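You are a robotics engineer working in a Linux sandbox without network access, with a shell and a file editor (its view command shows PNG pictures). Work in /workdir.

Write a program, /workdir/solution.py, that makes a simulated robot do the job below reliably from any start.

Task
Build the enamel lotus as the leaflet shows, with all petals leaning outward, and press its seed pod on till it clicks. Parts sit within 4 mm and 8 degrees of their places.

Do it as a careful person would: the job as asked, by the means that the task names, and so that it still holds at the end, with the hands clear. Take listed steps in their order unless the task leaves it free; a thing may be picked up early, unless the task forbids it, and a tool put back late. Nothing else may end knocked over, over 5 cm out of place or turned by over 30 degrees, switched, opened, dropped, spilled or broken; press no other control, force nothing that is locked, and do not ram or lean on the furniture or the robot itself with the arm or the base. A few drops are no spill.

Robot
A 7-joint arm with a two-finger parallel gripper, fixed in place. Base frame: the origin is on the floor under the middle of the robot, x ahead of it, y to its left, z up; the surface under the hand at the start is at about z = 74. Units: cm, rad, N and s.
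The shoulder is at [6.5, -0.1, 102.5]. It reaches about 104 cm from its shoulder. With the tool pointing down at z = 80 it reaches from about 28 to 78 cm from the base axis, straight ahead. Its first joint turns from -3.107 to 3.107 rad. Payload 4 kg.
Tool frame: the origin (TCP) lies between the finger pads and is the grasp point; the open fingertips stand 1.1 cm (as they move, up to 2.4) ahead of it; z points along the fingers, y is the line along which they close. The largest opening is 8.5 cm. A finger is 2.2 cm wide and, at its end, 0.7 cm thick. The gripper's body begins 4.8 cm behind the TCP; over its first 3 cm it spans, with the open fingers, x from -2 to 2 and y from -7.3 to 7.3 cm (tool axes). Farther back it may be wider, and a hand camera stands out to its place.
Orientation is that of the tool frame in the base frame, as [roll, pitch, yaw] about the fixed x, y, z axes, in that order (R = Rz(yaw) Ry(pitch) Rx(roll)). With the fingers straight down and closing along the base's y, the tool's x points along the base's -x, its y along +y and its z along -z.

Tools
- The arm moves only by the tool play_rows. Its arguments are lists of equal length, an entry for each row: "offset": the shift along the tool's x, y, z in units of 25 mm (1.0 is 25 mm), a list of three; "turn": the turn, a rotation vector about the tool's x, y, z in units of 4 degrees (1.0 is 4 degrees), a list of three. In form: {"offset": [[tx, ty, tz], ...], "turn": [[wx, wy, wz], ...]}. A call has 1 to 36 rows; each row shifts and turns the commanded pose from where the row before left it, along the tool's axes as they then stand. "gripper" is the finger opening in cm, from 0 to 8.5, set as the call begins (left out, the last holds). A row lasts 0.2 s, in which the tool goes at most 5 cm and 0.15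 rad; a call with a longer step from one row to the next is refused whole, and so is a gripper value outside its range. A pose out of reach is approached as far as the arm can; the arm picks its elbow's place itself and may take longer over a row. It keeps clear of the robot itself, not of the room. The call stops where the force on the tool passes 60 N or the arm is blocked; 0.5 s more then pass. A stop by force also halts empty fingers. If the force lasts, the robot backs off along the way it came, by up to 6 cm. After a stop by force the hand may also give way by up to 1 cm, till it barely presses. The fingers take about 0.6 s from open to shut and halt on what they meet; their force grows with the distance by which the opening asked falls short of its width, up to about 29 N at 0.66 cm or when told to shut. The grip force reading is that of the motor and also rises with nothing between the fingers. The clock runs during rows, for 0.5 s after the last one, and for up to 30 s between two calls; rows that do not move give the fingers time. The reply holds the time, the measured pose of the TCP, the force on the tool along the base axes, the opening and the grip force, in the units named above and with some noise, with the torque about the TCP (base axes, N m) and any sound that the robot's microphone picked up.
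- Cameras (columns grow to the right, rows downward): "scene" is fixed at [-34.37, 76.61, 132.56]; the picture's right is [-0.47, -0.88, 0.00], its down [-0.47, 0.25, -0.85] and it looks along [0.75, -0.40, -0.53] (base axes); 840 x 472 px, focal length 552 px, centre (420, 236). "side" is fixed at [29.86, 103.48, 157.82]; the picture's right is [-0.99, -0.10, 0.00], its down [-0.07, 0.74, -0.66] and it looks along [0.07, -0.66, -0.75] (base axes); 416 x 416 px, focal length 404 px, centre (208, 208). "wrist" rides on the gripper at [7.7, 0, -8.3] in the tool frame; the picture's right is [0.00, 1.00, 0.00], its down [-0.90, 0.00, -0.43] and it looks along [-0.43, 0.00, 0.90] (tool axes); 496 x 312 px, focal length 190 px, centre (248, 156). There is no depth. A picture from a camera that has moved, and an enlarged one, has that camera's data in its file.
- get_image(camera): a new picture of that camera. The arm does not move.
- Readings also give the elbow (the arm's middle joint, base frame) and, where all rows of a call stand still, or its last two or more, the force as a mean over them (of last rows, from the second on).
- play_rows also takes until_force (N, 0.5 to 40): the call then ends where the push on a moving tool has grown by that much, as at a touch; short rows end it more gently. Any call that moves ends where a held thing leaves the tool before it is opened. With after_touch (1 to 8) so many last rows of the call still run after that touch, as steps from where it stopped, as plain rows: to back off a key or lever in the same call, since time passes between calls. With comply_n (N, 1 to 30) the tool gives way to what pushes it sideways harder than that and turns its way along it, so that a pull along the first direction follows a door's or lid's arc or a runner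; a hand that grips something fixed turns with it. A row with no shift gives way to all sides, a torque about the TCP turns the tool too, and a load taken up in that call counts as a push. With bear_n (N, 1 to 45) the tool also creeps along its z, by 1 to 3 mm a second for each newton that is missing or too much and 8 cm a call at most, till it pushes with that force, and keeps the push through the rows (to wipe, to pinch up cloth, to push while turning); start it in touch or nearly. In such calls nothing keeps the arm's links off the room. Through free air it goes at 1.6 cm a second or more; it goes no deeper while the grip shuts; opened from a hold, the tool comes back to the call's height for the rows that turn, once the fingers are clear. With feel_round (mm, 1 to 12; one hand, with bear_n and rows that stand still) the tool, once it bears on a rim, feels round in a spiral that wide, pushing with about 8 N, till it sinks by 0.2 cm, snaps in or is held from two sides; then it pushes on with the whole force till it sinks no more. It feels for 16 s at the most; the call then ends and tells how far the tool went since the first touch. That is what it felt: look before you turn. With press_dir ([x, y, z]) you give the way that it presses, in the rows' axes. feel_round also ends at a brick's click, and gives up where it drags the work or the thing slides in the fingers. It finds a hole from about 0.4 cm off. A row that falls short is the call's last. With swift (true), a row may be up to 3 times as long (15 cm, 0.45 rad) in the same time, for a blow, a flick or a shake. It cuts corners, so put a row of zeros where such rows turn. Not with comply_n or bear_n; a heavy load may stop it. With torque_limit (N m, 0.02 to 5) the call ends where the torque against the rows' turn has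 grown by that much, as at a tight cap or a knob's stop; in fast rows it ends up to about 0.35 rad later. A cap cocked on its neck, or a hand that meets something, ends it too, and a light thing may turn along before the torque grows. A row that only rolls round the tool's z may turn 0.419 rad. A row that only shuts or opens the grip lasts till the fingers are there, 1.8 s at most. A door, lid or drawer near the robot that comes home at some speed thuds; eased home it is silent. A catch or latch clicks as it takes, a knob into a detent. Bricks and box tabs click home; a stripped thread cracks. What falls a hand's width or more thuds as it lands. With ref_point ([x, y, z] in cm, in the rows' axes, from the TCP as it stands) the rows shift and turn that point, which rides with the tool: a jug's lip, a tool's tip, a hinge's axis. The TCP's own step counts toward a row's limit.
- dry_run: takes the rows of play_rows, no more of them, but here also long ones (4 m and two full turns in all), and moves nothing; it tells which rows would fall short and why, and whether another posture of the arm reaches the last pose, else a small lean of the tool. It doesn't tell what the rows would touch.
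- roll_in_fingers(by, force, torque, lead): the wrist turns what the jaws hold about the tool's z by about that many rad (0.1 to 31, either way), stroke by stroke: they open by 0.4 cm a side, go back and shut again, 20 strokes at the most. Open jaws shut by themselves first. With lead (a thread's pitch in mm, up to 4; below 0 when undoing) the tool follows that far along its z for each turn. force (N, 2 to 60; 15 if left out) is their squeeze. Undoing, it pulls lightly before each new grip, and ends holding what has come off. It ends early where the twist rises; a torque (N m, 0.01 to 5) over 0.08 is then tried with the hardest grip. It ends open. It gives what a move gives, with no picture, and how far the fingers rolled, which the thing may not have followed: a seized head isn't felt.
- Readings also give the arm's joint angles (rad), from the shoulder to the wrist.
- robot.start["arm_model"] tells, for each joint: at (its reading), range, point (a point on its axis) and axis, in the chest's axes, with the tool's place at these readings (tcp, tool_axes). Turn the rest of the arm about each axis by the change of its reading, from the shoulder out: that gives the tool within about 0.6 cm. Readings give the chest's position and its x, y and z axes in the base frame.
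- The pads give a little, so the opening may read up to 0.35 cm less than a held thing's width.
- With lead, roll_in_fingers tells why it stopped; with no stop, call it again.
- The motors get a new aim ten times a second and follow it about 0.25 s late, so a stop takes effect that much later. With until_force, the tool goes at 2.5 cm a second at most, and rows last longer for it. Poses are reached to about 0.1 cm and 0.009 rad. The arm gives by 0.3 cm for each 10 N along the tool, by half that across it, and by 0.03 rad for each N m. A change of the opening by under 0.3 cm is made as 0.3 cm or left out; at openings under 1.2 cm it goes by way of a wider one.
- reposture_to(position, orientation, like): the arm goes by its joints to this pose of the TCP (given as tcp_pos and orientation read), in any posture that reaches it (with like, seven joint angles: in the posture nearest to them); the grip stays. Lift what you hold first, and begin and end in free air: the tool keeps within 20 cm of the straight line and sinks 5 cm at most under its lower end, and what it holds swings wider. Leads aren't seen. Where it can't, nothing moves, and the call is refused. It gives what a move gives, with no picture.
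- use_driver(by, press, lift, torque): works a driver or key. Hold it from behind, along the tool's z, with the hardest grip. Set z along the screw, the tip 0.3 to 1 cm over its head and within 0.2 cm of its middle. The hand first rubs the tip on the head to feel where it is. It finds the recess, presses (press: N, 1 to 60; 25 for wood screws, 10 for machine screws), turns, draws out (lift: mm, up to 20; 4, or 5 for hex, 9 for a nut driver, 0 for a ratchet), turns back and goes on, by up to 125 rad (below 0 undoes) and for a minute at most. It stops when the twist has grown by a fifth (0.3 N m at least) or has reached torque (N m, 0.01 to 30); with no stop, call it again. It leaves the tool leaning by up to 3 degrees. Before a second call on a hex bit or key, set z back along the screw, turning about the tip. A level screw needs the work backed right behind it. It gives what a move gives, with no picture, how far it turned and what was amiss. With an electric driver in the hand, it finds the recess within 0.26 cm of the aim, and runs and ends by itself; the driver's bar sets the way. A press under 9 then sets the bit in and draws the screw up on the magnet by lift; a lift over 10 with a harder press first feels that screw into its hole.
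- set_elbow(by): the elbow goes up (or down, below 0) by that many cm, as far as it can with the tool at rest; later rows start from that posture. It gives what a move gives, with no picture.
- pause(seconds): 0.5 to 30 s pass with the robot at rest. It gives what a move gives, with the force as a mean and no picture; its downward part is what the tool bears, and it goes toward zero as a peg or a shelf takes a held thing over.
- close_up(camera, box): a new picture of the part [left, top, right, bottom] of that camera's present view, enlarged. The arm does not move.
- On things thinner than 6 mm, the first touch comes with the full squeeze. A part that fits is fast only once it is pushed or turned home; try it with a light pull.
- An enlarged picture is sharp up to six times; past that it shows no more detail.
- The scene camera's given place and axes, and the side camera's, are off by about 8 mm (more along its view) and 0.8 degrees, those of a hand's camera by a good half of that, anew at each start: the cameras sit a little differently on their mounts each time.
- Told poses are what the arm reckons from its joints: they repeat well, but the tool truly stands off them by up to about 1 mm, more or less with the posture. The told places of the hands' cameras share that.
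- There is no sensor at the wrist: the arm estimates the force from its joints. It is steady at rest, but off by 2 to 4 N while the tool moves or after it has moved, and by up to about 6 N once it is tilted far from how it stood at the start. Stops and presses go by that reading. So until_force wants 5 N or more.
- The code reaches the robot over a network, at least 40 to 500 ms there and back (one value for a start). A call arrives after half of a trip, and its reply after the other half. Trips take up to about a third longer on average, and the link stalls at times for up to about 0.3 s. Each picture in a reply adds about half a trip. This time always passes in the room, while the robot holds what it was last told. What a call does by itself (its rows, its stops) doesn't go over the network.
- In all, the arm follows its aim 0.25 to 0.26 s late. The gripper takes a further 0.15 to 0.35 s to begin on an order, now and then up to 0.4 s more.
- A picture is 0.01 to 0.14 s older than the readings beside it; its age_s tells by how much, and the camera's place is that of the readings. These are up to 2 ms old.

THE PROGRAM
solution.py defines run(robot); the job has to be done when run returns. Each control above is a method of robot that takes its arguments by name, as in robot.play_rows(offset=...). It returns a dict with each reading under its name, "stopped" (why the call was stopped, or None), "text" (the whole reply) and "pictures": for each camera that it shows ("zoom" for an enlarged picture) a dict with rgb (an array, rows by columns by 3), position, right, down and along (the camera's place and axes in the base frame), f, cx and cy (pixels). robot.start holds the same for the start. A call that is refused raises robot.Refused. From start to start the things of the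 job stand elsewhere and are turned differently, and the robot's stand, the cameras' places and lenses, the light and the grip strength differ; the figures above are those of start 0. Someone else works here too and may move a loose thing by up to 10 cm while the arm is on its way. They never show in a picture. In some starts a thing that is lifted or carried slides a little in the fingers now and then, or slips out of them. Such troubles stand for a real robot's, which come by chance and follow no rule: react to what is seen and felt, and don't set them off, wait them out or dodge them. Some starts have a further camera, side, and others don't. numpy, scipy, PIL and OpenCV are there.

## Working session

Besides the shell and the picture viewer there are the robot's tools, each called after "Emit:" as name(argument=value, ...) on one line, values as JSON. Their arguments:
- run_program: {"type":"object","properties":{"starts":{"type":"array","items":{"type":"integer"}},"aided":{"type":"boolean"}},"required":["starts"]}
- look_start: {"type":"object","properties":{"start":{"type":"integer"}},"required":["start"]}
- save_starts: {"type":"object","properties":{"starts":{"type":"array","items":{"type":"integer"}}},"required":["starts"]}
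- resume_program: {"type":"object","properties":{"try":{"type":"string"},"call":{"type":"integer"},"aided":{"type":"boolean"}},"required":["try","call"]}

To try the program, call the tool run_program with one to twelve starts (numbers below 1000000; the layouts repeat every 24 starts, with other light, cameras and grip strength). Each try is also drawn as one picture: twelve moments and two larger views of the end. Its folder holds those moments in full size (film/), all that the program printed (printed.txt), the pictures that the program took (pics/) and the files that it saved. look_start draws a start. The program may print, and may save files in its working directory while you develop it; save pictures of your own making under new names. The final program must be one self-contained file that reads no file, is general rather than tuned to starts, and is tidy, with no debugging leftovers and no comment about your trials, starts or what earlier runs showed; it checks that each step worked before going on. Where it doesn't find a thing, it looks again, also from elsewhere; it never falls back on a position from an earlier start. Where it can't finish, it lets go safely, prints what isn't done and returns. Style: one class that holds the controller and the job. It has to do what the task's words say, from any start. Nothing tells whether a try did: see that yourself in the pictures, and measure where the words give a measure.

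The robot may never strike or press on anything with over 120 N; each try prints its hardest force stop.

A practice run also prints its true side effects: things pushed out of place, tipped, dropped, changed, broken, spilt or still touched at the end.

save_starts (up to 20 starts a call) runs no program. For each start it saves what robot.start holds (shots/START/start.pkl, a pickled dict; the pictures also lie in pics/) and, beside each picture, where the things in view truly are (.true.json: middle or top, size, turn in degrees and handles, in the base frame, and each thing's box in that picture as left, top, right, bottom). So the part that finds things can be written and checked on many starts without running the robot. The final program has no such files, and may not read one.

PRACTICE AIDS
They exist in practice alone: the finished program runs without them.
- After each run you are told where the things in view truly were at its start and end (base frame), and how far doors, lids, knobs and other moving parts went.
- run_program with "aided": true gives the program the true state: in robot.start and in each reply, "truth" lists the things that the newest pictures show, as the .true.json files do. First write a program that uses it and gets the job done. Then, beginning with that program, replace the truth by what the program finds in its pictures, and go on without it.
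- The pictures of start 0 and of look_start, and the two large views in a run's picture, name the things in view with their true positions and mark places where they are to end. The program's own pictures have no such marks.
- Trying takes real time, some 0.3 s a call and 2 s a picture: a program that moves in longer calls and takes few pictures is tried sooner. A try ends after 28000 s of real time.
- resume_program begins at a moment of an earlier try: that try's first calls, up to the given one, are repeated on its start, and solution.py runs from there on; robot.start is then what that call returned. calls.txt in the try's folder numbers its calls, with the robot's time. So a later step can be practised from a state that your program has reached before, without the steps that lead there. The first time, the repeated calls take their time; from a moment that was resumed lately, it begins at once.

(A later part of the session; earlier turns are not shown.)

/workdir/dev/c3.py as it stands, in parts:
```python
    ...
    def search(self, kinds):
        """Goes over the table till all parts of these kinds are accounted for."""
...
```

```bash
cd /workdir && export OMP_NUM_THREADS=1 && cat dev/ed.py && cat dev/p5.py | sed -n 1,200p
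```

```text
def sub(f,a,b,n=1):
    f='/workdir/dev/'+f+'.py'; s=open(f).read(); assert s.count(a)>=1,(f,a); assert n is None or s.count(a)==n,(f,a,s.count(a)); open(f,'w').write(s.replace(a,b))
def between(f,a,z,b):
    """replace from the start of a up to (not including) z"""
    f='/workdir/dev/'+f+'.py'; s=open(f).read(); i=s.index(a); j=s.index(z,i+1); open(f,'w').write(s[:i]+b+s[j:])


# ---------------------------------------------------------------- finding the loose parts

YELLOW, RED, PINK, WHITE, GOLDEN = np.eye(5)
# The least share of its outline that one view has to bear out. The pod's shows poorly on wood.
LEAST_SHARE = {"large": 0.5, "small": 0.5, "pod": 0.4}
PAINT = {"large": (PINK, RED, YELLOW), "small": (WHITE, PINK, YELLOW)}


def paint_map(view):
    """How much each pixel looks like each of the four enamels, and like yellow enamel or brass."""
    r, g, b = np.moveaxis(cv2.GaussianBlur(view.rgb, (0, 0), 0.7) + 6, 2, 0)
    redness, yellowness, lit = (r - g) / r, (g - b) / r, ramp(r, 55, 85)
    red, golden = ramp(redness, 0.52, 0.66), ramp(yellowness, 0.36, 0.46)
    white = ramp(yellowness, 0.2, 0.13) * ramp(redness, 0.2, 0.12) * ramp(b, 105, 135)
    return lit[..., None] * np.dstack([golden * ramp(yellowness, 0.38, 0.5) * ramp(redness, 0.34, 0.26), red,
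                                       ramp(redness - yellowness, 0.1, 0.22) * (1 - red), white, golden])


def directions(count):
    """Unit vectors spread evenly over the sphere."""
    z = (2 * np.arange(count) + 1) / count - 1
    return np.array([np.sqrt(1 - h * h) * level(2.39996 * k) + h * UP for k, h in enumerate(z)])


def toward(axis):
    """The least turn that takes z to this axis."""
    return rot(unit(np.cross(UP, axis) + [1e-9, 0, 0]) * angle_between(UP, axis))


@lru_cache(maxsize=None)
def template(kind):
    """Points on a part with the weight of each enamel there, and the turns in which it is sought."""
    if kind == "pod":
        points = np.array([np.interp(z, *POD_PROFILE[1:-1].T) * 0.85 * level(a) + z * UP
                           for z in (0.1, 0.6, 2.6, 4.3) for a in rad(np.arange(0, 360, 45))])
        axes = [UP, -UP] + [level(a) + rise * UP for a in rad(np.arange(0, 360, 15)) for rise in (-0.25, 0.2)]
        return Record(anchor=2.55 * UP, points=points, weights=np.tile(GOLDEN / len(points), (len(points), 1)),
                      turns=np.array([toward(unit(axis)) for axis in axes]))
    m = PETALS[kind]
    rows = []
    for zone, colour in enumerate(PAINT[kind]):
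        chosen = np.flatnonzero(m.zone == zone)[2::(4, 4, 3)[zone]]
        rows += [(p, colour * (0.45, 0.35, 0.2)[zone] / len(chosen))
                 for p in m.points[chosen] - (0.5, 0.25, 0.25)[zone] * m.out[chosen]]
    chosen = np.flatnonzero(m.zone == 0)[2::4]
    rows += [(p, PAINT[kind][0] * -0.25 / len(chosen)) for p in m.points[chosen] + 0.5 * m.out[chosen]]
    turns = [toward(normal) @ rot([0, 0, spin]) @ m.blade[:3, :3].T
             for normal in directions(110) for spin in rad(np.arange(0, 360, 15))]
    points, weights = (np.array(column) for column in zip(*rows))
    return Record(anchor=m.heart, points=points, weights=weights, turns=np.array(turns))


def paint_scores(views, maps, kind, turns, anchor):
    """For each turn of a part about its anchor, how well its enamels agree with the views (to 1)."""
    t = template(kind)
    points = (t.points - t.anchor) @ turns.transpose(0, 2, 1) + anchor
    scores = [(sample(view, paint, points) * t.weights).sum((1, 2)) for view, paint in zip(views, maps)
              if in_sight(view, anchor[None])[0]]
    return np.mean(scores, axis=0) if scores else np.zeros(len(turns))


def likely_spots(view, paint, height):
    """The pixels of a view where a petal's heart or the pod may show, as (pixel, kinds)."""
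    def scale_at(pixel):
        return view.f / np.linalg.norm(on_level(view, pixel, height) - view.camera[:3, 3])

    def blobs(mask):
        _, labels, stats, centres = cv2.connectedComponentsWithStats(mask.astype(np.uint8))
        return [(pixel, stats[k, cv2.CC_STAT_AREA] / scale_at(pixel) ** 2, labels == k)
                for k, pixel in enumerate(centres) if k and stats[k, cv2.CC_STAT_AREA] > 0.25 * scale_at(pixel) ** 2]

    spots = []
    for pixel, area, mask in blobs(paint @ YELLOW > 0.5):
        beside = cv2.distanceTransform((~mask).astype(np.uint8), cv2.DIST_L2, 3) < 0.7 * scale_at(pixel) + 1
        painted = paint[beside].sum(0) / scale_at(pixel) ** 2
        kinds = [kind for kind in PETALS if painted @ PAINT[kind][1] > 0.15]
        spots += [(pixel, kinds)] if kinds and area < 8 else []
    size = int(scale_at(np.array(paint.shape[1::-1]) / 2)) | 1
    disc = cv2.getStructuringElement(cv2.MORPH_ELLIPSE, (size, size))
    solid = cv2.morphologyEx(cv2.medianBlur((paint @ GOLDEN > 0.5).astype(np.uint8), size), cv2.MORPH_OPEN, disc)
    return spots + [(pixel, ["pod"]) for pixel, area, _ in blobs(solid) if 5.5 < area < 25]


def body_points(parts):
    return np.vstack([apply(part.pose, MODELS[part.kind].body) for part in parts] + [np.zeros((0, 3))])


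def on_seeds(views, T):
    """The pod's pose, spun and shifted across its axis onto the green seeds where a view shows them."""
    top = apply(T, SEEDS[0])
    view = max(views, key=lambda view: unit(view.camera[:3, 3] - top) @ T[:3, 2])
    if unit(view.camera[:3, 3] - top) @ T[:3, 2] < 0.35:
        return T
    cells, patch = level_cells(np.zeros(3), 2.4, 0.06), level_cells(np.zeros(3), 1.38, 0.06)
    r, g, _ = np.moveaxis(sample(view, view.rgb, apply(T, cells + SEEDS[0])) + 6, 2, 0)
    green, on_top = ramp((g - r) / (g + r), 0, 0.15), np.linalg.norm(patch, axis=2) < 1.4
    best = (0.45, np.eye(4))
    for spin in rad(np.arange(-30, 30, 3)):
        dots = cKDTree(SEEDS[:, :2]).query(patch @ rot([0, 0, spin])[:, :2])[0] < SEED_RADIUS
        kernel = dots / dots.sum() - (on_top & ~dots) / (on_top & ~dots).sum()
        score = cv2.filter2D(green, -1, kernel)
        if score.max() > best[0]:
            best = (score.max(), flat_pose(cells[np.unravel_index(score.argmax(), score.shape)], spin))
    return T @ best[1]


def fit_part(views, kind, T, others=(), reaches=COARSE + FINE[2:], free=ANYHOW):
    for stage in (reaches[:len(reaches) // 2], reaches[len(reaches) // 2:]):
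        T, share = fit_outline(views, on_seeds(views, T) if kind == "pod" else T, OUTLINES[kind], stage, free, others)
    return Record(kind=kind, pose=T, share=share, came_to=None)


def match_part(views, maps, kind, anchors, others):
    """The part of this kind that best fits the views with its anchor at one of these places."""
    t = template(kind)
    scores = np.array([paint_scores(views, maps, kind, t.turns, anchor) for anchor in anchors])
    least = max(0.3, 0.75 * scores.max())
    best = Record(kind=kind, share=0.0)
    for _ in range(8):
        a, k = np.unravel_index(scores.argmax(), scores.shape)
        if scores[a, k] < least or best.share > 0.8:
            break
        part = fit_part(views, kind, pose(t.turns[k], anchors[a] - t.turns[k] @ t.anchor), others)
        shown = sum(points_in_sight(view, part.pose, OUTLINES[kind], others) for view in views)
        if shown > 90 and paint_scores(views, maps, kind, part.pose[None, :3, :3], apply(part.pose, t.anchor))[0] > 0.3:
            best = max(best, part, key=lambda candidate: candidate.share)
        scores[:, (t.turns * t.turns[k]).sum((1, 2)) > 1 + 2 * np.cos(0.55)] = 0
    return best


def find_parts(views, heights, wanted, known=()):
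    """The parts that the views show at these heights and at places that are `wanted`.

    Also gives the places where something like a part shows but none fits.
    """
    maps = [paint_map(view) for view in views]
    parts, doubts = [], []
    spots = [(view, *spot) for view, paint in zip(views, maps) for spot in likely_spots(view, paint, heights[0])]
    for least in (0.6, 0.45):
        doubts = []
        for view, pixel, kinds in spots:
            ray = np.array([on_level(view, pixel, height) for height in heights])
            ball = directions(20)[:, None] * (1.5 if kinds == ["pod"] else 0.35)
            yellow = sum(sample(other, paint @ YELLOW, ray + ball).sum(0) for other, paint in zip(views, maps))
            anchors = ray[np.argsort(-yellow)[:2]]
            way = unit(ray[0] - view.camera[:3, 3])
            misses = [np.linalg.norm(np.cross(apply(part.pose, template(part.kind).anchor) - ray[0], way))
                      for part in [*parts, *known]]
            if wanted(anchors[0]) and min(misses, default=9) > 1.2:
                others = body_points([*parts, *known])
                part = max((match_part(views, maps, kind, anchors, others) for kind in kinds), key=lambda p: p.share)
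                if part.share < least:
                    doubts.append(anchors[0])
                elif not any(same_part(part, other) for other in [*parts, *known]):
                    parts.append(part)
    return [fit_part(views, part.kind, part.pose, body_points([p for p in [*parts, *known] if p is not part]), FINE)
            for part in parts], doubts


def middle(part):
    return apply(part.pose, MODELS[part.kind].middle)


def alike(a, b, shift, turn):
    """Whether two poses of a part agree within a shift and a turn. The pod's spin doesn't count."""
    turned = angle_between(a.pose[:3, 2], b.pose[:3, 2]) if a.kind == "pod" else turn_between(a.pose, b.pose)
    return np.linalg.norm(middle(a) - middle(b)) < shift and turned < turn


def same_part(a, b):
    """Whether two finds take up the same room."""
    return np.mean(cKDTree(body_points([a])).query(body_points([b]))[0] < 0.35) > 0.3


def in_slot(part, height):
    """Whether a part is a petal that stands upright with its collar at this height."""
    return part.kind in PETALS and part.pose[2, 2] > 0.96 and abs(part.pose[2, 3] - height) < 0.5


def plate_under(petals, guess):
    """The plate's pose near `guess` that puts its seats under these petals; those far from any count little."""
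    def marks(kind, T):
        return apply(T, [0 * UP, MODELS[kind].middle])[:, :2].ravel()

    def misses(x):
        plate = guess @ flat_pose((*x[:2], 0), x[2])
        return np.concatenate([min((marks(kind, plate @ seat) - marks(kind, petal.pose)
                                    for (kind, _), seat in SEATS.items() if kind == petal.kind), key=np.linalg.norm)
                               for petal in petals])

    x = least_squares(misses, np.zeros(3), loss="soft_l1", f_scale=0.08).x
    return guess @ flat_pose((*x[:2], 0), x[2])
```

```bash
cd /workdir && cat dev/p3.py dev/p4.py
```

```text
# ---------------------------------------------------------------- pictures

def make_view(picture, mount=np.eye(4), hand=None, place=WRIST_CAMERA[:3, 3]):
    """A picture with its camera's pose. `place` is where on the tool the camera is told to be; `mount` corrects it."""
    axes = Rotation.from_matrix(np.array([picture[k] for k in ("right", "down", "along")]).T).as_matrix()
    told = pose(axes, picture["position"])
    return Record(rgb=np.asarray(picture["rgb"], np.float32), f=picture["f"], hand=hand,
                  centre=np.array([picture["cx"], picture["cy"]]) - 0.5, told=told, camera=told @ mount,
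                  tool=told @ inverse(pose(WRIST_CAMERA[:3, :3], place)))


def remounted(view, mount):
    return Record(**{**vars(view), "camera": view.told @ mount, "hand": None})


def carried(view, by):
    """The same view with its camera and the hand moved."""
    return Record(**{**vars(view), "camera": by @ view.camera, "tool": by @ view.tool})


def from_tool(view):
    """The same view with its camera's pose given in the tool frame."""
    return carried(view, inverse(view.tool))


def project(view, points):
    local = apply(inverse(view.camera), points)
    return local[..., :2] / np.maximum(local[..., 2:], 0.5) * view.f + view.centre


def on_level(view, pixel, height):
    """The point at this height that shows at this pixel."""
    ray = view.camera[:3, :3] @ np.r_[(pixel - view.centre) / view.f, 1]
    return view.camera[:3, 3] + ray * (height - view.camera[2, 3]) / min(ray[2], -1e-3)


def in_frame(view, points):
    pixels = project(view, points)
    ahead = (points - view.camera[:3, 3]) @ view.camera[:3, 2] > 2
    return ahead & (pixels > 2).all(-1) & (pixels < np.array(view.rgb.shape[1::-1]) - 3).all(-1)


def in_sight(view, points, others=()):
    """Which points are in the picture and hidden neither by the hand nor by the points `others`."""
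    eye = view.camera[:3, 3]
    seen = in_frame(view, points)
    if view.hand:
        back = inverse(view.tool)
        seen[seen] = ~behind_fingers(view.hand, apply(back, eye), apply(back, points[seen]))
    if len(others) and seen.any():
        distance = np.linalg.norm(points[seen] - eye, axis=1)
        near = cKDTree(unit(others - eye)).query(unit(points[seen] - eye), 8,
                                                 distance_upper_bound=0.27 / distance.mean())[1]
        seen[seen] = np.r_[np.linalg.norm(others - eye, axis=1), np.inf][near].min(1) > distance - 0.35
    return seen


def sample(view, image, points):
    """An image's values where the points (rows by columns by 3) show; 0 outside the picture."""
    spots = np.where(in_frame(view, points)[..., None], project(view, points), -9).astype(np.float32)
    return cv2.remap(image.astype(np.float32), spots[..., 0], spots[..., 1], cv2.INTER_LINEAR)


def level_cells(centre, half, step):
    """A square grid of points on the level of `centre`."""
    steps = np.arange(-round(half / step), round(half / step) + 1) * step
    return grid(steps, steps, [0.0]).reshape(len(steps), len(steps), 3) + centre


def is_green(rgb):
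    return (rgb[..., 1] > 1.22 * rgb[..., 0] + 4) & (rgb[..., 1] > 1.12 * rgb[..., 2] + 4)


def green_discs(views, centre, half):
    """Places on the level of `centre` where the views show a green disc like the plate, best first."""
    cells = level_cells(centre, half, 0.5)
    radius = np.linalg.norm(level_cells(np.zeros(3), PLATE_RADIUS + 2.5, 0.5), axis=2)
    inside, outside = radius < PLATE_RADIUS, (radius > PLATE_RADIUS + 0.8) & (radius < PLATE_RADIUS + 2.5)
    kernel = inside / inside.sum() - outside / outside.sum()
    score = sum(cv2.filter2D(sample(view, is_green(view.rgb), cells), -1, kernel) for view in views)
    found = []
    while len(found) < 3 and score.max() > 0.2:
        found.append(cells[np.unravel_index(score.argmax(), score.shape)])
        score[np.linalg.norm(cells - found[-1], axis=2) < 10] = 0
    return found


def match_slots(view, centre):
    """The plate's pose, near `centre`, that best puts its slots on dark spots."""
    scale = view.f / np.linalg.norm(centre - view.camera[:3, 3])
    bright = view.rgb[..., 1]
    dark = cv2.GaussianBlur(bright, (0, 0), 0.6 * scale) - cv2.GaussianBlur(bright, (0, 0), 0.2 * scale)
    slots = np.array([T[:3, 3] for kind in PETALS for T in slot_poses(kind)])
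    places = level_cells(centre, 2.4, 0.2).reshape(-1, 1, 3)
    best = []
    for yaw in rad(np.arange(0, 72, 2.0)):
        score = np.minimum(sample(view, dark, places + slots @ rot([0, 0, yaw]).T), 25).sum(1)
        best.append((score.max(), flat_pose(places[score.argmax(), 0], yaw)))
    return max(best, key=lambda pair: pair[0])[1]


# ---------------------------------------------------------------- fitting outlines to pictures
#
# An outline is a function of the eye's place (in the part's frame) that gives the visible edge
# points, their directions along and out, and the colour change expected on the way out
# (zeros where any change will do).

ZONE_COLOURS = np.array([[0, 1, -1], [-1, 1, 0], [0.5, -1, 0.5]])
POD_COLOURS = np.array([-0.5, -0.3, 1.0])
SEED_COLOURS = np.array([1.0, 0.3, -0.5])
BRIGHTER = np.full(3, 0.5)
COARSE = (0.8, 0.6, 0.5, 0.4, 0.3, 0.2, 0.15)
FINE = (0.3, 0.2, 0.15, 0.1, 0.08, 0.08)
CLOSE = (0.35, 0.3, 0.25, 0.2, 0.15, 0.12, 0.1, 0.1, 0.08, 0.08)
ANYHOW = (1, 1, 1, 1, 1, 1)
UPRIGHT = (0, 0, 1, 1, 1, 1)
ON_TABLE = (0, 0, 1, 1, 1, 0)
SHIFTING = (0, 0, 0, 1, 1, 0)
SLIDING = (0, 0, 0, 1, 1, 1)
PIVOTING = (0, 1, 0, 1, 1, 1)


def petal_outline(kind):
    m = PETALS[kind]

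    def outline(eye):
        sight = unit(eye - m.points)
        facing = (sight * m.face).sum(1)
        side = np.sign(np.median(facing))
        face = side * m.face
        swing = np.maximum(RIM_FOOT, np.arctan2((sight * m.out).sum(1), side * facing))[:, None]
        on_rim = RIM_RADIUS * (np.sin(swing) * face - np.cos(swing) * m.out)
        points = m.points + np.where(m.zone[:, None] == 0, on_rim, (side < 0) * BLADE_THICKNESS * face)
        seen = side * facing > 0.3
        return points[seen], m.along[seen], m.out[seen], ZONE_COLOURS[m.zone[seen]]
    return outline


def stem_edges():
    """Points along the edges of a petal's tab and collar, their ways, and the normals of the faces that meet there."""
    rows = []
    for rings in (TAB_RINGS, COLLAR_RINGS):
        corners = np.array([[(x, y, z), (-x, y, z), (-x, -y, z), (x, -y, z)] for x, y, z in rings])
        sides = unit(np.cross(np.roll(corners, -1, axis=1)[:-1] - corners[:-1], np.diff(corners, axis=0)))
        faces = np.concatenate([[[-UP] * 4], sides, [[UP] * 4]])
        edges = [(corners[j, k], corners[j, (k + 1) % 4], faces[j, k], faces[j + 1, k])
                 for j in range(len(rings) - (rings is TAB_RINGS)) for k in range(4)]
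        edges += [(corners[j, k], corners[j + 1, k], sides[j, k - 1], sides[j, k])
                  for j in range(len(sides)) for k in range(4)]
        for a, b, first, second in edges:
            length = np.linalg.norm(b - a)
            rows += [(a + t * unit(b - a), unit(b - a), first, second)
                     for t in np.arange(0.1, length - 0.09, 0.04 if rings is TAB_RINGS else 0.1)]
    return [np.array(column) for column in zip(*rows)]


def stem_outline(kind):
    """A petal's outline together with the silhouette of its tab and collar, whose colours are unknown."""
    m, blade_outline = PETALS[kind], petal_outline(kind)
    points, along, first, second = stem_edges()
    rim = apply(inverse(m.blade), m.points[(m.zone == 0) & (m.points[:, 1] > 0)])

    def outline(eye):
        sight = unit(eye - points)
        seen = (sight * first).sum(1) * (sight * second).sum(1) < 0
        rays = points[seen] + np.arange(0.1, 7, 0.1)[:, None, None] * sight[seen]
        u, v, w = np.moveaxis(apply(inverse(m.blade), rays), 2, 0)
        hidden = (u > 0.15) & (np.abs(w) < 0.25) & (np.abs(v) < np.interp(u, rim[:, 0], rim[:, 1], right=0) + 0.2)
        hidden |= (points[seen, 2] < -0.01) & (np.abs(rays - 0.2 * UP) < [0.48, 0.75, 0.27]).all(2)
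        seen[seen] = ~hidden.any(0)
        stem = points[seen], along[seen], unit(first + second)[seen], np.zeros((seen.sum(), 3))
        return [np.vstack(pair) for pair in zip(blade_outline(eye), stem)]
    return outline


def pod_outline(eye):
    z, r = POD_PROFILE.T
    dz, dr = unit(np.diff(POD_PROFILE, axis=0)).T
    rows = []
    for face in (1, 2, 3):
        cosine = (r[face] + dr[face] / dz[face] * (eye[2] - z[face])) / max(np.hypot(*eye[:2]), 1e-6)
        for side in (1, -1) if abs(cosine) < 0.97 else ():
            radial = level(heading(eye) + side * np.arccos(cosine))
            ends = [r[k] * radial + z[k] * UP for k in (face, face + 1)]
            rows += [(p, unit(ends[1] - ends[0]), dz[face] * radial - dr[face] * UP, POD_COLOURS)
                     for p in np.linspace(*ends, 10)[1:-1]]
    radial = np.array([level(angle) for angle in heading(eye) + rad(np.arange(5, 360, 10))])
    for ring in range(1, len(z) - 1):
        points = r[ring] * radial + z[ring] * UP
        normals = [dz[face] * radial - dr[face] * UP for face in (ring - 1, ring)]
        below, above = ((normal * unit(eye - points)).sum(1) for normal in normals)
        out = unit(np.abs(above)[:, None] * normals[0] + np.abs(below)[:, None] * normals[1])
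        for k in np.flatnonzero(np.minimum(below, above) > 0.3 if ring == 2 else below * above < 0):
            edge = (UP, ZONE_COLOURS[0]) if ring == 2 else (out[k], POD_COLOURS)
            rows.append((points[k], [-radial[k, 1], radial[k, 0], 0], *edge))
    if unit(eye - SEEDS[0])[2] > 0.35:
        rows += [(seed + SEED_RADIUS * way, np.cross(UP, way), way, SEED_COLOURS)
                 for seed in SEEDS for way in radial[::4]]
    columns = [np.array(column) for column in zip(*rows)]
    rays = columns[0] + np.arange(0.4, 5, 0.3)[:, None, None] * unit(eye - columns[0])
    hidden = np.hypot(rays[..., 0], rays[..., 1]) < np.interp(rays[..., 2], z[1:-1], r[1:-1], 0, 0) - 0.04
    return [column[~hidden.any(0)] for column in columns]


def slot_edges(slots):
    rows = []
    for slot in slots:
        for axis, half, spread in ((0, 0.265, np.linspace(-0.38, 0.38, 5)), (1, 0.52, (-0.13, 0, 0.13))):
            for sign in (1, -1):
                out, along = sign * slot[:3, axis], slot[:3, 1 - axis]
                rows += [(slot[:3, 3] + half * out + t * along, along, out, BRIGHTER) for t in spread]
    return rows


def fixed_outline(rows):
    columns = [np.array(column) for column in zip(*rows)]
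    return lambda eye: columns


OUTLINES = {"large": petal_outline("large"), "small": petal_outline("small"), "pod": pod_outline}
STEM_OUTLINES = {kind: stem_outline(kind) for kind in PETALS}
SLOT_OUTLINE = fixed_outline(slot_edges([np.eye(4)]))
STAND_OUTLINE = fixed_outline(slot_edges(slot_poses("large") + slot_poses("small")))


def plate_outline(filled):
    """The plate's free slots, and its rim where the wall under it doesn't show."""
    slots = slot_edges([T for kind in PETALS for k, T in enumerate(slot_poses(kind)) if (kind, k) not in filled])

    def outline(eye):
        rim = [(PLATE_RADIUS * level(a), level(a + np.pi / 2), level(a), np.array([1.0, -1.0, 0.0]))
               for a in rad(np.arange(0, 360, 4)) if level(a) @ eye < PLATE_RADIUS + 1]
        return [np.array(column) for column in zip(*slots, *rim)]
    return outline


def points_in_sight(view, T, outline, others):
    return int(in_sight(view, apply(T, outline(apply(inverse(T), view.camera[:3, 3]))[0]), others).sum())


def apparent_shift(view, outline, A, B):
    """How far an outline moves across the line of sight from one pose to another."""
    eye = apply(inverse(A), view.camera[:3, 3])
    points = outline(eye)[0]
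    pixels = np.abs(project(view, apply(A, points)) - project(view, apply(B, points))).max(initial=0)
    return pixels * np.linalg.norm(eye) / view.f


def find_edges(view, T, outline, reach, others=()):
    """Searches across each outline point, `reach` cm either way, for its colour change."""
    points, along, out, colours = outline(apply(inverse(T), view.camera[:3, 3]))
    world = apply(T, points)
    seen = in_sight(view, world, others)
    if seen.sum() < 8:
        return None
    points, world, along, out, colours = (a[seen] for a in (points, world, along, out, colours))
    pixels = project(view, world)
    normals = unit((project(view, world + 0.01 * along @ T[:3, :3].T) - pixels)[:, ::-1] * [1, -1])
    normals *= np.sign(((project(view, world + 0.01 * out @ T[:3, :3].T) - pixels) * normals).sum(1))[:, None]
    scale = view.f / ((world - view.camera[:3, 3]) @ view.camera[:3, 2]).mean()
    span = max(2.0, reach * scale)
    step = max(0.5, span / 16)
    steps = np.arange(-np.ceil(span / step) - 4, np.ceil(span / step) + 5) * step
    spots = (pixels[:, None] + normals[:, None] * steps[:, None]).astype(np.float32)
    samples = cv2.remap(view.rgb, spots[..., 0], spots[..., 1], cv2.INTER_LINEAR, borderMode=cv2.BORDER_REPLICATE)
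    change = gaussian_filter1d(samples, 1.8, axis=1, order=1)[:, 4:-4]
    change = np.where(colours.any(1)[:, None], (change * colours[:, None]).sum(2), 1.5 * np.linalg.norm(change, axis=2))
    steps = steps[4:-4]
    best = (change * (1 - 0.4 * (steps / span) ** 2)).argmax(1).clip(1, len(steps) - 2)
    before, peak, after = (change[np.arange(len(best)), best + k] for k in (-1, 0, 1))
    found = (peak > max(1.2, 0.2 * np.percentile(peak, 70))) & (peak > 0.97 * np.maximum(before, after))
    miss = steps[best] + step * np.clip(0.5 * (before - after) / np.minimum(before - 2 * peak + after, -1e-6), -1, 1)
    return Record(points=points, world=world, normals=normals, miss=miss, found=found, scale=scale,
                  pixels=pixels + normals * miss[:, None])


def fit_outline(views, T, outline, reaches, free=ANYHOW, others=()):
    """Moves a pose till its outline lies on the edges in the views.

    `free` marks the turns about and the shifts along the base axes that may change. Returns the
    pose and the share of the outline in sight that agrees with the pictures.
    """
    free = np.array(free, bool)
    share, tolerance = 0.0, 0.04 if len(views) == 1 else 0.065  # The arm's own error sets views apart.
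    for reach in reaches:
        edges = [(view, find_edges(view, T, outline, reach, others)) for view in views]
        edges = [(view, e) for view, e in edges if e]
        if sum(e.found.sum() for _, e in edges) < 12:
            return T, 0.0
        pivot = np.vstack([e.world for _, e in edges]).mean(0)
        slopes, misses, limits = [], [], []
        for view, e in edges:
            local = apply(inverse(view.camera), e.world)
            pull = np.c_[e.normals, -(e.normals * local[:, :2]).sum(1) / local[:, 2]] * view.f / local[:, 2:]
            pull = pull @ view.camera[:3, :3].T / e.scale
            slopes.append(np.c_[np.cross(e.world - pivot, pull), pull][e.found][:, free])
            misses.append(e.miss[e.found] / e.scale)
            limits.append(np.full(e.found.sum(), max(tolerance, 0.9 / e.scale)))
        slopes, misses, limits = np.vstack(slopes), np.concatenate(misses), np.concatenate(limits)
        damping = np.diag(np.array([8, 8, 8, 0.6, 0.6, 0.6])[free] * reach ** 2)
        move = np.zeros(free.sum())
        for width in (1.0, 0.5, 0.3, 0.2):
            weights = 1 / (1 + ((misses - slopes @ move) / (width * reach)) ** 2) ** 2
            move = np.linalg.solve(slopes.T * weights @ slopes + damping, slopes.T * weights @ misses)
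        share = (np.abs(misses - slopes @ move) < limits).sum() / sum(len(e.found) for _, e in edges)
        twist = np.zeros(6)
        twist[free] = move
        R = rot(twist[:3])
        T = pose(R, pivot + twist[3:] - R @ pivot) @ T
    return T, float(share)


def fingers_outline(opening):
    """The pads' rounded ends as the wrist camera sees them, in the tool frame, with the jaws wide open."""
    X, Y, Z = np.eye(3)
    rows = []
    for s in (1, -1):
        for t in np.linspace(0, 1, 8):
            rows.append(([1.1, s * (opening / 2 + 0.2 + 0.4 * t), 0.65], Y, Z, np.array([1, 0.3, -0.8])))
            rows.append(([1.3 * t - 0.7, s * opening / 2, 1.0], X, -s * Y, BRIGHTER))
    return fixed_outline(rows)


def solve_mount(sightings, opening):
    """The correction of the wrist camera's mount, and the plate's pose, from (view, plate) pairs.

    The slots have to agree from view to view, and the fingertips have to show where they are.
    """
    first = sightings[0][1]
    slots, fingers = [], []
    for view, plate in sightings:
        plate = plate @ flat_pose((0, 0, 0), rad(72) * round(heading(plate[:3, :3].T @ first[:3, 0]) / rad(72)))
        slots.append((view, find_edges(view, plate, STAND_OUTLINE, 0.1)))

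    def unpack(x):
        return pose(rot(x[:3]), x[3:6]), flat_pose(first[:3, 3] + x[6:9], heading(first[:, 0]) + x[9])

    def misses(x):
        mount, plate = unpack(x)
        rows = [x[:3] * 8, x[3:6] * 0.1]
        for view, e, T in [(view, e, plate) for view, e in slots] + [(view, e, view.tool) for view, e in fingers]:
            pixels = project(remounted(view, mount), apply(T, e.points))
            rows.append(((pixels - e.pixels) * e.normals).sum(1)[e.found] / e.scale)
        return np.concatenate(rows)

    x = np.zeros(10)
    for reach in (0.4, 0.15, None):
        result = least_squares(misses, x, loss="soft_l1", f_scale=0.04)
        x = result.x
        if reach:
            views = [remounted(view, unpack(x)[0]) for view, _ in sightings]
            fingers = [(view, find_edges(view, view.tool, fingers_outline(opening), reach)) for view in views]
            fingers = [(view, e) for view, e in fingers if e]
    return (*unpack(x), float(np.median(np.abs(result.fun))))


# ---------------------------------------------------------------- finding the table and what stands on it

LEAFLET_HALF, LEAFLET_HEIGHT, LEAFLET_LEAN = 21.0, 26.5, rad(28)
FELT_BORDER = 0.6


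def ramp(x, low, high):
    return np.clip((x - low) / (high - low), 0, 1)


def warmth(view):
    smooth = cv2.GaussianBlur(view.rgb, (0, 0), 0.8)
    return smooth[..., 0] - smooth[..., 2]


def clear_of_hand(view):
    clear = np.ones(view.rgb.shape[:2], np.float32)
    for corners in view.hand.corners.reshape(-1, 8, 3)[:11]:
        cv2.fillConvexPoly(clear, cv2.convexHull(project(view, apply(view.tool, corners)).astype(np.int32)), 0)
    return clear


def wood_evidence(views):
    """For each view a picture that is 1 on wood, -1 on felt, paper and walls, and 0 on the hand."""
    warm = [warmth(view) for view in views]
    usual = np.percentile(np.concatenate([image.ravel() for image in warm]), 85)
    return [(2 * ramp(image / usual, 0.35, 0.62) - 1) * clear_of_hand(view) for view, image in zip(views, warm)]


def find_table(views, inside):
    """The table top's frame (origin on its near edge, y inward) and its two ends along x."""
    cells = level_cells(inside, 100, 1.0)
    seen = sum(sample(view, clear_of_hand(view), cells) for view in views)
    warm = sum(sample(view, warmth(view).clip(0, 85) * clear_of_hand(view), cells) for view in views)
    offsets, warm = cells[seen > 0.9] - inside, warm[seen > 0.9] / seen[seen > 0.9]

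    def sharpest_rise(way, chosen, first, last):
        steps = np.round(offsets[chosen] @ way).astype(int) + 150
        count = np.bincount(steps, None, 301)
        mean = np.bincount(steps, warm[chosen], 301) / np.maximum(count, 1)
        rise = np.convolve(mean, [1, 1, 1, 2, 0, -2, -1, -1, -1], "same")
        rise = (rise * (np.convolve(count < 6, np.ones(9), "same") == 0))[150 + first:150 + last]
        return rise.max(), float(rise.argmax() + first)

    near = np.linalg.norm(offsets, axis=1) < 55
    angles = heading(inside) + rad(np.arange(-60, 60.1, 1))
    way = level(max(angles, key=lambda a: sharpest_rise(level(a), near, -35, -5)[0]))
    edge = sharpest_rise(way, near, -35, -5)[1]
    frame = flat_pose(inside + edge * way, heading(way) - np.pi / 2)
    band = np.abs(offsets @ way - edge - 16) < 15
    ends = [s * sharpest_rise(s * frame[:3, 0], band, -90, -38)[1] for s in (1, -1)]
    return Record(frame=frame, ends=ends)


def place_template(views, points, signs, places, yaws):
    """The level pose at which points marked 1 show wood and those marked -1 don't, and how well (to 1)."""
    evidence = wood_evidence(views)
    for step, turn in ((1.0, 0.04), (0.6, 0.025), (0.3, 0.012), (0.15, 0.006), (0.15, 0.006)):
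        scores = []
        for yaw in yaws:
            spots = places[:, None] + points @ rot([0, 0, yaw]).T
            seen = sum(sample(view, image, spots) for view, image in zip(views, evidence))
            scores.append(np.tanh(seen * 0.7) @ signs / np.abs(signs).sum())
        k, n = np.unravel_index(np.argmax(scores), np.shape(scores))
        best, score = flat_pose(places[n], yaws[k]), float(scores[k][n])
        places, yaws = level_cells(places[n], 3 * step, step).reshape(-1, 3), yaws[k] + turn * np.arange(-3, 4)
    return best, score


def in_rack(points, margin=0.0):
    return np.any([((points[:, :2] > np.subtract(low, margin)) & (points[:, :2] < np.add(high, margin))).all(1)
                   for low, high in RACKS], axis=0)


def find_board(views, near, half, yaw):
    """A board's pose (on the table, under its middle) within `half` cm of a place, and its score."""
    felt = box_points((-10.6, -10.8, FELT_HEIGHT), (10.6, 10.8, FELT_HEIGHT), 2.7)
    felt = felt[~in_rack(felt, 1.2)]
    racks = np.vstack([box_points((a + 0.8, b + 0.6, RACK_HEIGHT), (c - 0.8, d - 0.6, RACK_HEIGHT), 1.5)
                       for (a, b), (c, d) in RACKS])
    ring = box_points((-13, -13, 0), (13, 13, 0), 2.6)
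    ring = ring[np.abs(ring[:, :2]).max(1) > 12]
    signs = np.r_[-np.ones(len(felt)), np.ones(len(racks) + len(ring))]
    places = level_cells(near, half, 2.0).reshape(-1, 3)
    return place_template(views, np.vstack([felt, racks, ring]), signs, places, yaw + rad(np.arange(-40, 41, 8)))


def find_leaflet(views, near, yaw):
    """The leaflet's pose (under the middle of its lower edge, y backward), and its score."""
    lean = rot([-LEAFLET_LEAN, 0, 0])
    face = box_points((-19.5, 0, 1.5), (19.5, 0, 20), 4.5) @ lean.T
    beside = grid([-22.5, 22.5], [0], np.arange(1, 14, 1.5)) @ lean.T
    before = grid(np.arange(-20, 21, 2), [-1.5], [0])
    signs = np.r_[-0.6 * np.ones(len(face)), np.ones(len(beside) + len(before))]
    places = level_cells(near, 36, 3.0).reshape(-1, 3)
    return place_template(views, np.vstack([face, beside, before]), signs, places, yaw + rad(np.arange(-42, 43, 6)))


def leaflet_distance(leaflet, points):
    """How far points are, at least, from the leaflet and the foot behind it."""
    x, y, z = apply(inverse(leaflet), points).T
    before = z * np.sin(LEAFLET_LEAN) - y * np.cos(LEAFLET_LEAN)
    return np.max([np.abs(x) - LEAFLET_HALF, z - LEAFLET_HEIGHT, before, -y, y - 25], axis=0)


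RACK_SLOT_EDGES = slot_edges([flat_pose((x, y, RACK_HEIGHT), np.pi / 2) for x, y in RACK_SLOTS])


def board_outline():
    """The edges of a board's felt, and of its racks' tops and slots."""
    rows = list(RACK_SLOT_EDGES)
    edge = BOARD_HALF - FELT_BORDER
    shapes = [((-edge, -edge), (edge, edge), FELT_HEIGHT, 1)] + [(*rack, RACK_HEIGHT, -1) for rack in RACKS]
    for low, high, z, sign in shapes:
        corners = np.array([(low[0], low[1], z), (high[0], low[1], z), (high[0], high[1], z), (low[0], high[1], z)])
        for a, b in zip(corners, np.roll(corners, -1, axis=0)):
            along, count = unit(b - a), int(np.linalg.norm(b - a) / 0.7)
            rows += [(a + t * (b - a), along, np.cross(along, UP), sign * np.array([1.0, 0.3, -0.5]))
                     for t in (np.arange(count) + 0.5) / count]
    return fixed_outline(rows)


BOARD_OUTLINE = board_outline()
```

```bash
cd /workdir && cat > dev/t35.py <<'EOF'
import glob,re,numpy as np
rows=[]
for f in sorted(glob.glob('runs/02[256]_start*/notes.txt')):
    N=open(f).read().split('\n')
    for i,l in enumerate(N):
        m=re.search(r' replan (\w+) .* -> (\w+) shut ([\d.]+) worth ([-\d.]+) ([-\d.]+) tilt (\d+)',l)
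        if m:
            nxt=' '.join(N[i+1:i+12]); j=[k for k in range(i+1,min(i+14,len(N))) if 'held n' in N[k] or 'SETBACK' in N[k] or ' plan ' in N[k]]
            res=N[j[0]] if j else ''
            rows.append((m[1],float(m[3]),float(m[4]),int(m[6]),'close' if 'did not close' in res else 'other' if 'SETBACK' in res else 'ok',f.split('/')[1],res[-50:]))
for kind in ('large','small','pod'):
    for lo,hi in ((-9,-.3),(-.3,-.1),(-.1,.05),(.05,.2),(.2,.35),(.35,.5),(.5,9)):
        r=[x for x in rows if x[0]==kind and lo<=x[2]<hi]
        if r: print(kind,lo,hi,len(r),'close',sum(x[4]=='close' for x in r),'other',sum(x[4]=='other' for x in r))
for x in rows:
    if x[4]!='ok': print(x)
EOF
python3 dev/t35.py
```

```text
large -9 -0.3 4 close 1 other 0
large -0.3 -0.1 15 close 0 other 1
large -0.1 0.05 18 close 2 other 1
large 0.05 0.2 22 close 6 other 0
large 0.2 0.35 36 close 4 other 0
large 0.35 0.5 18 close 0 other 0
large 0.5 9 180 close 0 other 3
small -9 -0.3 2 close 0 other 1
small -0.3 -0.1 17 close 0 other 3
small -0.1 0.05 29 close 2 other 1
small 0.05 0.2 51 close 5 other 6
small 0.2 0.35 58 close 2 other 7
small 0.35 0.5 79 close 2 other 0
small 0.5 9 248 close 0 other 0
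pod 0.05 0.2 1 close 0 other 0
pod 0.2 0.35 1 close 0 other 0
pod 0.35 0.5 1 close 0 other 0
pod 0.5 9 77 close 0 other 1
('small', 4.2, 0.06, 11, 'close', '022_start1', 'TBACK the fingers did not close on the small petal')
('small', 1.4, 0.23, 25, 'other', '022_start10', '137 SETBACK the hand did not get where it was sent')
('small', 1.4, 0.1, 3, 'other', '022_start10', '141 SETBACK the hand did not get where it was sent')
('small', 1.4, 0.13, 2, 'other', '022_start10', '1812 v195 SETBACK the arm was stopped on its way')
('small', 1.4, -0.15, 2, 'other', '022_start11', 'v94 SETBACK the hand did not get where it was sent')
('small', 1.4, 0.25, 2, 'other', '022_start11', '1308 v147 SETBACK the arm was stopped on its way')
('small', 4.2, 0.3, 4, 'other', '022_start11', '151 SETBACK the hand did not get where it was sent')
('small', 4.2, 0.24, 6, 'close', '022_start12', 'TBACK the fingers did not close on the small petal')
('small', 4.2, 0.13, 31, 'other', '022_start12', '169 SETBACK the hand did not get where it was sent')
('small', 4.2, 0.2, 1, 'other', '022_start12', '205 SETBACK the hand did not get where it was sent')
('small', 4.2, 0.28, 0, 'other', '022_start12', '212 SETBACK the hand did not get where it was sent')
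('large', 1.2, -0.05, 8, 'other', '022_start13', 'v47 SETBACK the hand did not get where it was sent')
('large', 5.3, 0.63, 21, 'other', '022_start13', 'v68 SETBACK the hand did not get where it was sent')
('small', 1.4, 0.13, 4, 'other', '022_start13', '169 SETBACK the hand did not get where it was sent')
('small', 1.4, -0.16, 14, 'other', '022_start13', '1863 v200 SETBACK the arm was stopped on its way')
('large', 5.3, 0.27, 12, 'close', '022_start5', 'TBACK the fingers did not close on the large petal')
('large', 5.3, 0.23, 17, 'close', '022_start5', 'TBACK the fingers did not close on the large petal')
('small', 1.4, -0.0, 26, 'other', '022_start5', '134 SETBACK the hand did not get where it was sent')
('small', 4.2, 0.17, 14, 'close', '022_start5', 'TBACK the fingers did not close on the small petal')
('pod', 3.2, 0.74, 18, 'other', '022_start5', '187 SETBACK the hand did not get where it was sent')
('large', 5.3, 0.03, 8, 'close', '025_start14', 'TBACK the fingers did not close on the large petal')
('small', 4.2, 0.18, 11, 'other', '025_start14', '130 SETBACK the hand did not get where it was sent')
('large', 5.3, 0.14, 23, 'close', '025_start31', 'TBACK the fingers did not close on the large petal')
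('large', 5.3, 0.18, 13, 'close', '025_start32', 'TBACK the fingers did not close on the large petal')
('small', 4.2, 0.25, 29, 'close', '025_start32', 'TBACK the fingers did not close on the small petal')
('small', 1.3, -0.34, 19, 'other', '025_start35', '924 v107 SETBACK the arm was stopped on its way')
('small', 4.2, 0.35, 10, 'close', '025_start39', 'TBACK the fingers did not close on the small petal')
('small', 4.2, 0.42, 3, 'close', '025_start39', 'TBACK the fingers did not close on the small petal')
('large', 5.3, 0.75, 0, 'other', '025_start40', 'v50 SETBACK the hand did not get where it was sent')
('large', 5.3, 0.29, 16, 'close', '025_start42', 'TBACK the fingers did not close on the large petal')
('large', 5.3, 0.33, 17, 'close', '025_start42', 'TBACK the fingers did not close on the large petal')
('small', 1.3, -0.01, 8, 'close', '025_start42', 'TBACK the fingers did not close on the small petal')
('small', 4.2, 0.01, 31, 'close', '025_start42', 'TBACK the fingers did not close on the small petal')
('large', 5.3, 0.15, 3, 'close', '025_start43', 'TBACK the fingers did not close on the large petal')
('large', 5.3, 0.05, 12, 'close', '026_start0', 'TBACK the fingers did not close on the large petal')
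('large', 1.4, -0.15, 23, 'other', '026_start17', 'v78 SETBACK the hand did not get where it was sent')
('large', 5.3, 0.18, 15, 'close', '026_start18', 'TBACK the fingers did not close on the large petal')
('large', 5.3, -0.31, 12, 'close', '026_start18', 'TBACK the fingers did not close on the large petal')
('large', 5.3, 0.03, 11, 'close', '026_start18', 'TBACK the fingers did not close on the large petal')
('large', 5.3, 0.11, 1, 'close', '026_start38', 'TBACK the fingers did not close on the large petal')
('large', 5.3, 0.63, 9, 'other', '026_start38', 'v79 SETBACK the hand did not get where it was sent')
('small', 4.2, 0.14, 19, 'other', '026_start38', '119 SETBACK the hand did not get where it was sent')
('small', 1.4, -0.11, 17, 'other', '026_start38', '1454 v150 SETBACK the arm was stopped on its way')
('small', 4.2, 0.07, 34, 'close', '026_start40', 'TBACK the fingers did not close on the small petal')
('small', 4.2, 0.31, 21, 'other', '026_start40', '904 v99 SETBACK the part has left the fingers')
('small', 1.4, 0.25, 1, 'other', '026_start40', '1323 v145 SETBACK the arm was stopped on its way')
('small', 1.3, 0.07, 5, 'close', '026_start8', 'TBACK the fingers did not close on the small petal')
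('small', 4.2, 0.09, 2, 'close', '026_start8', 'TBACK the fingers did not close on the small petal')
```

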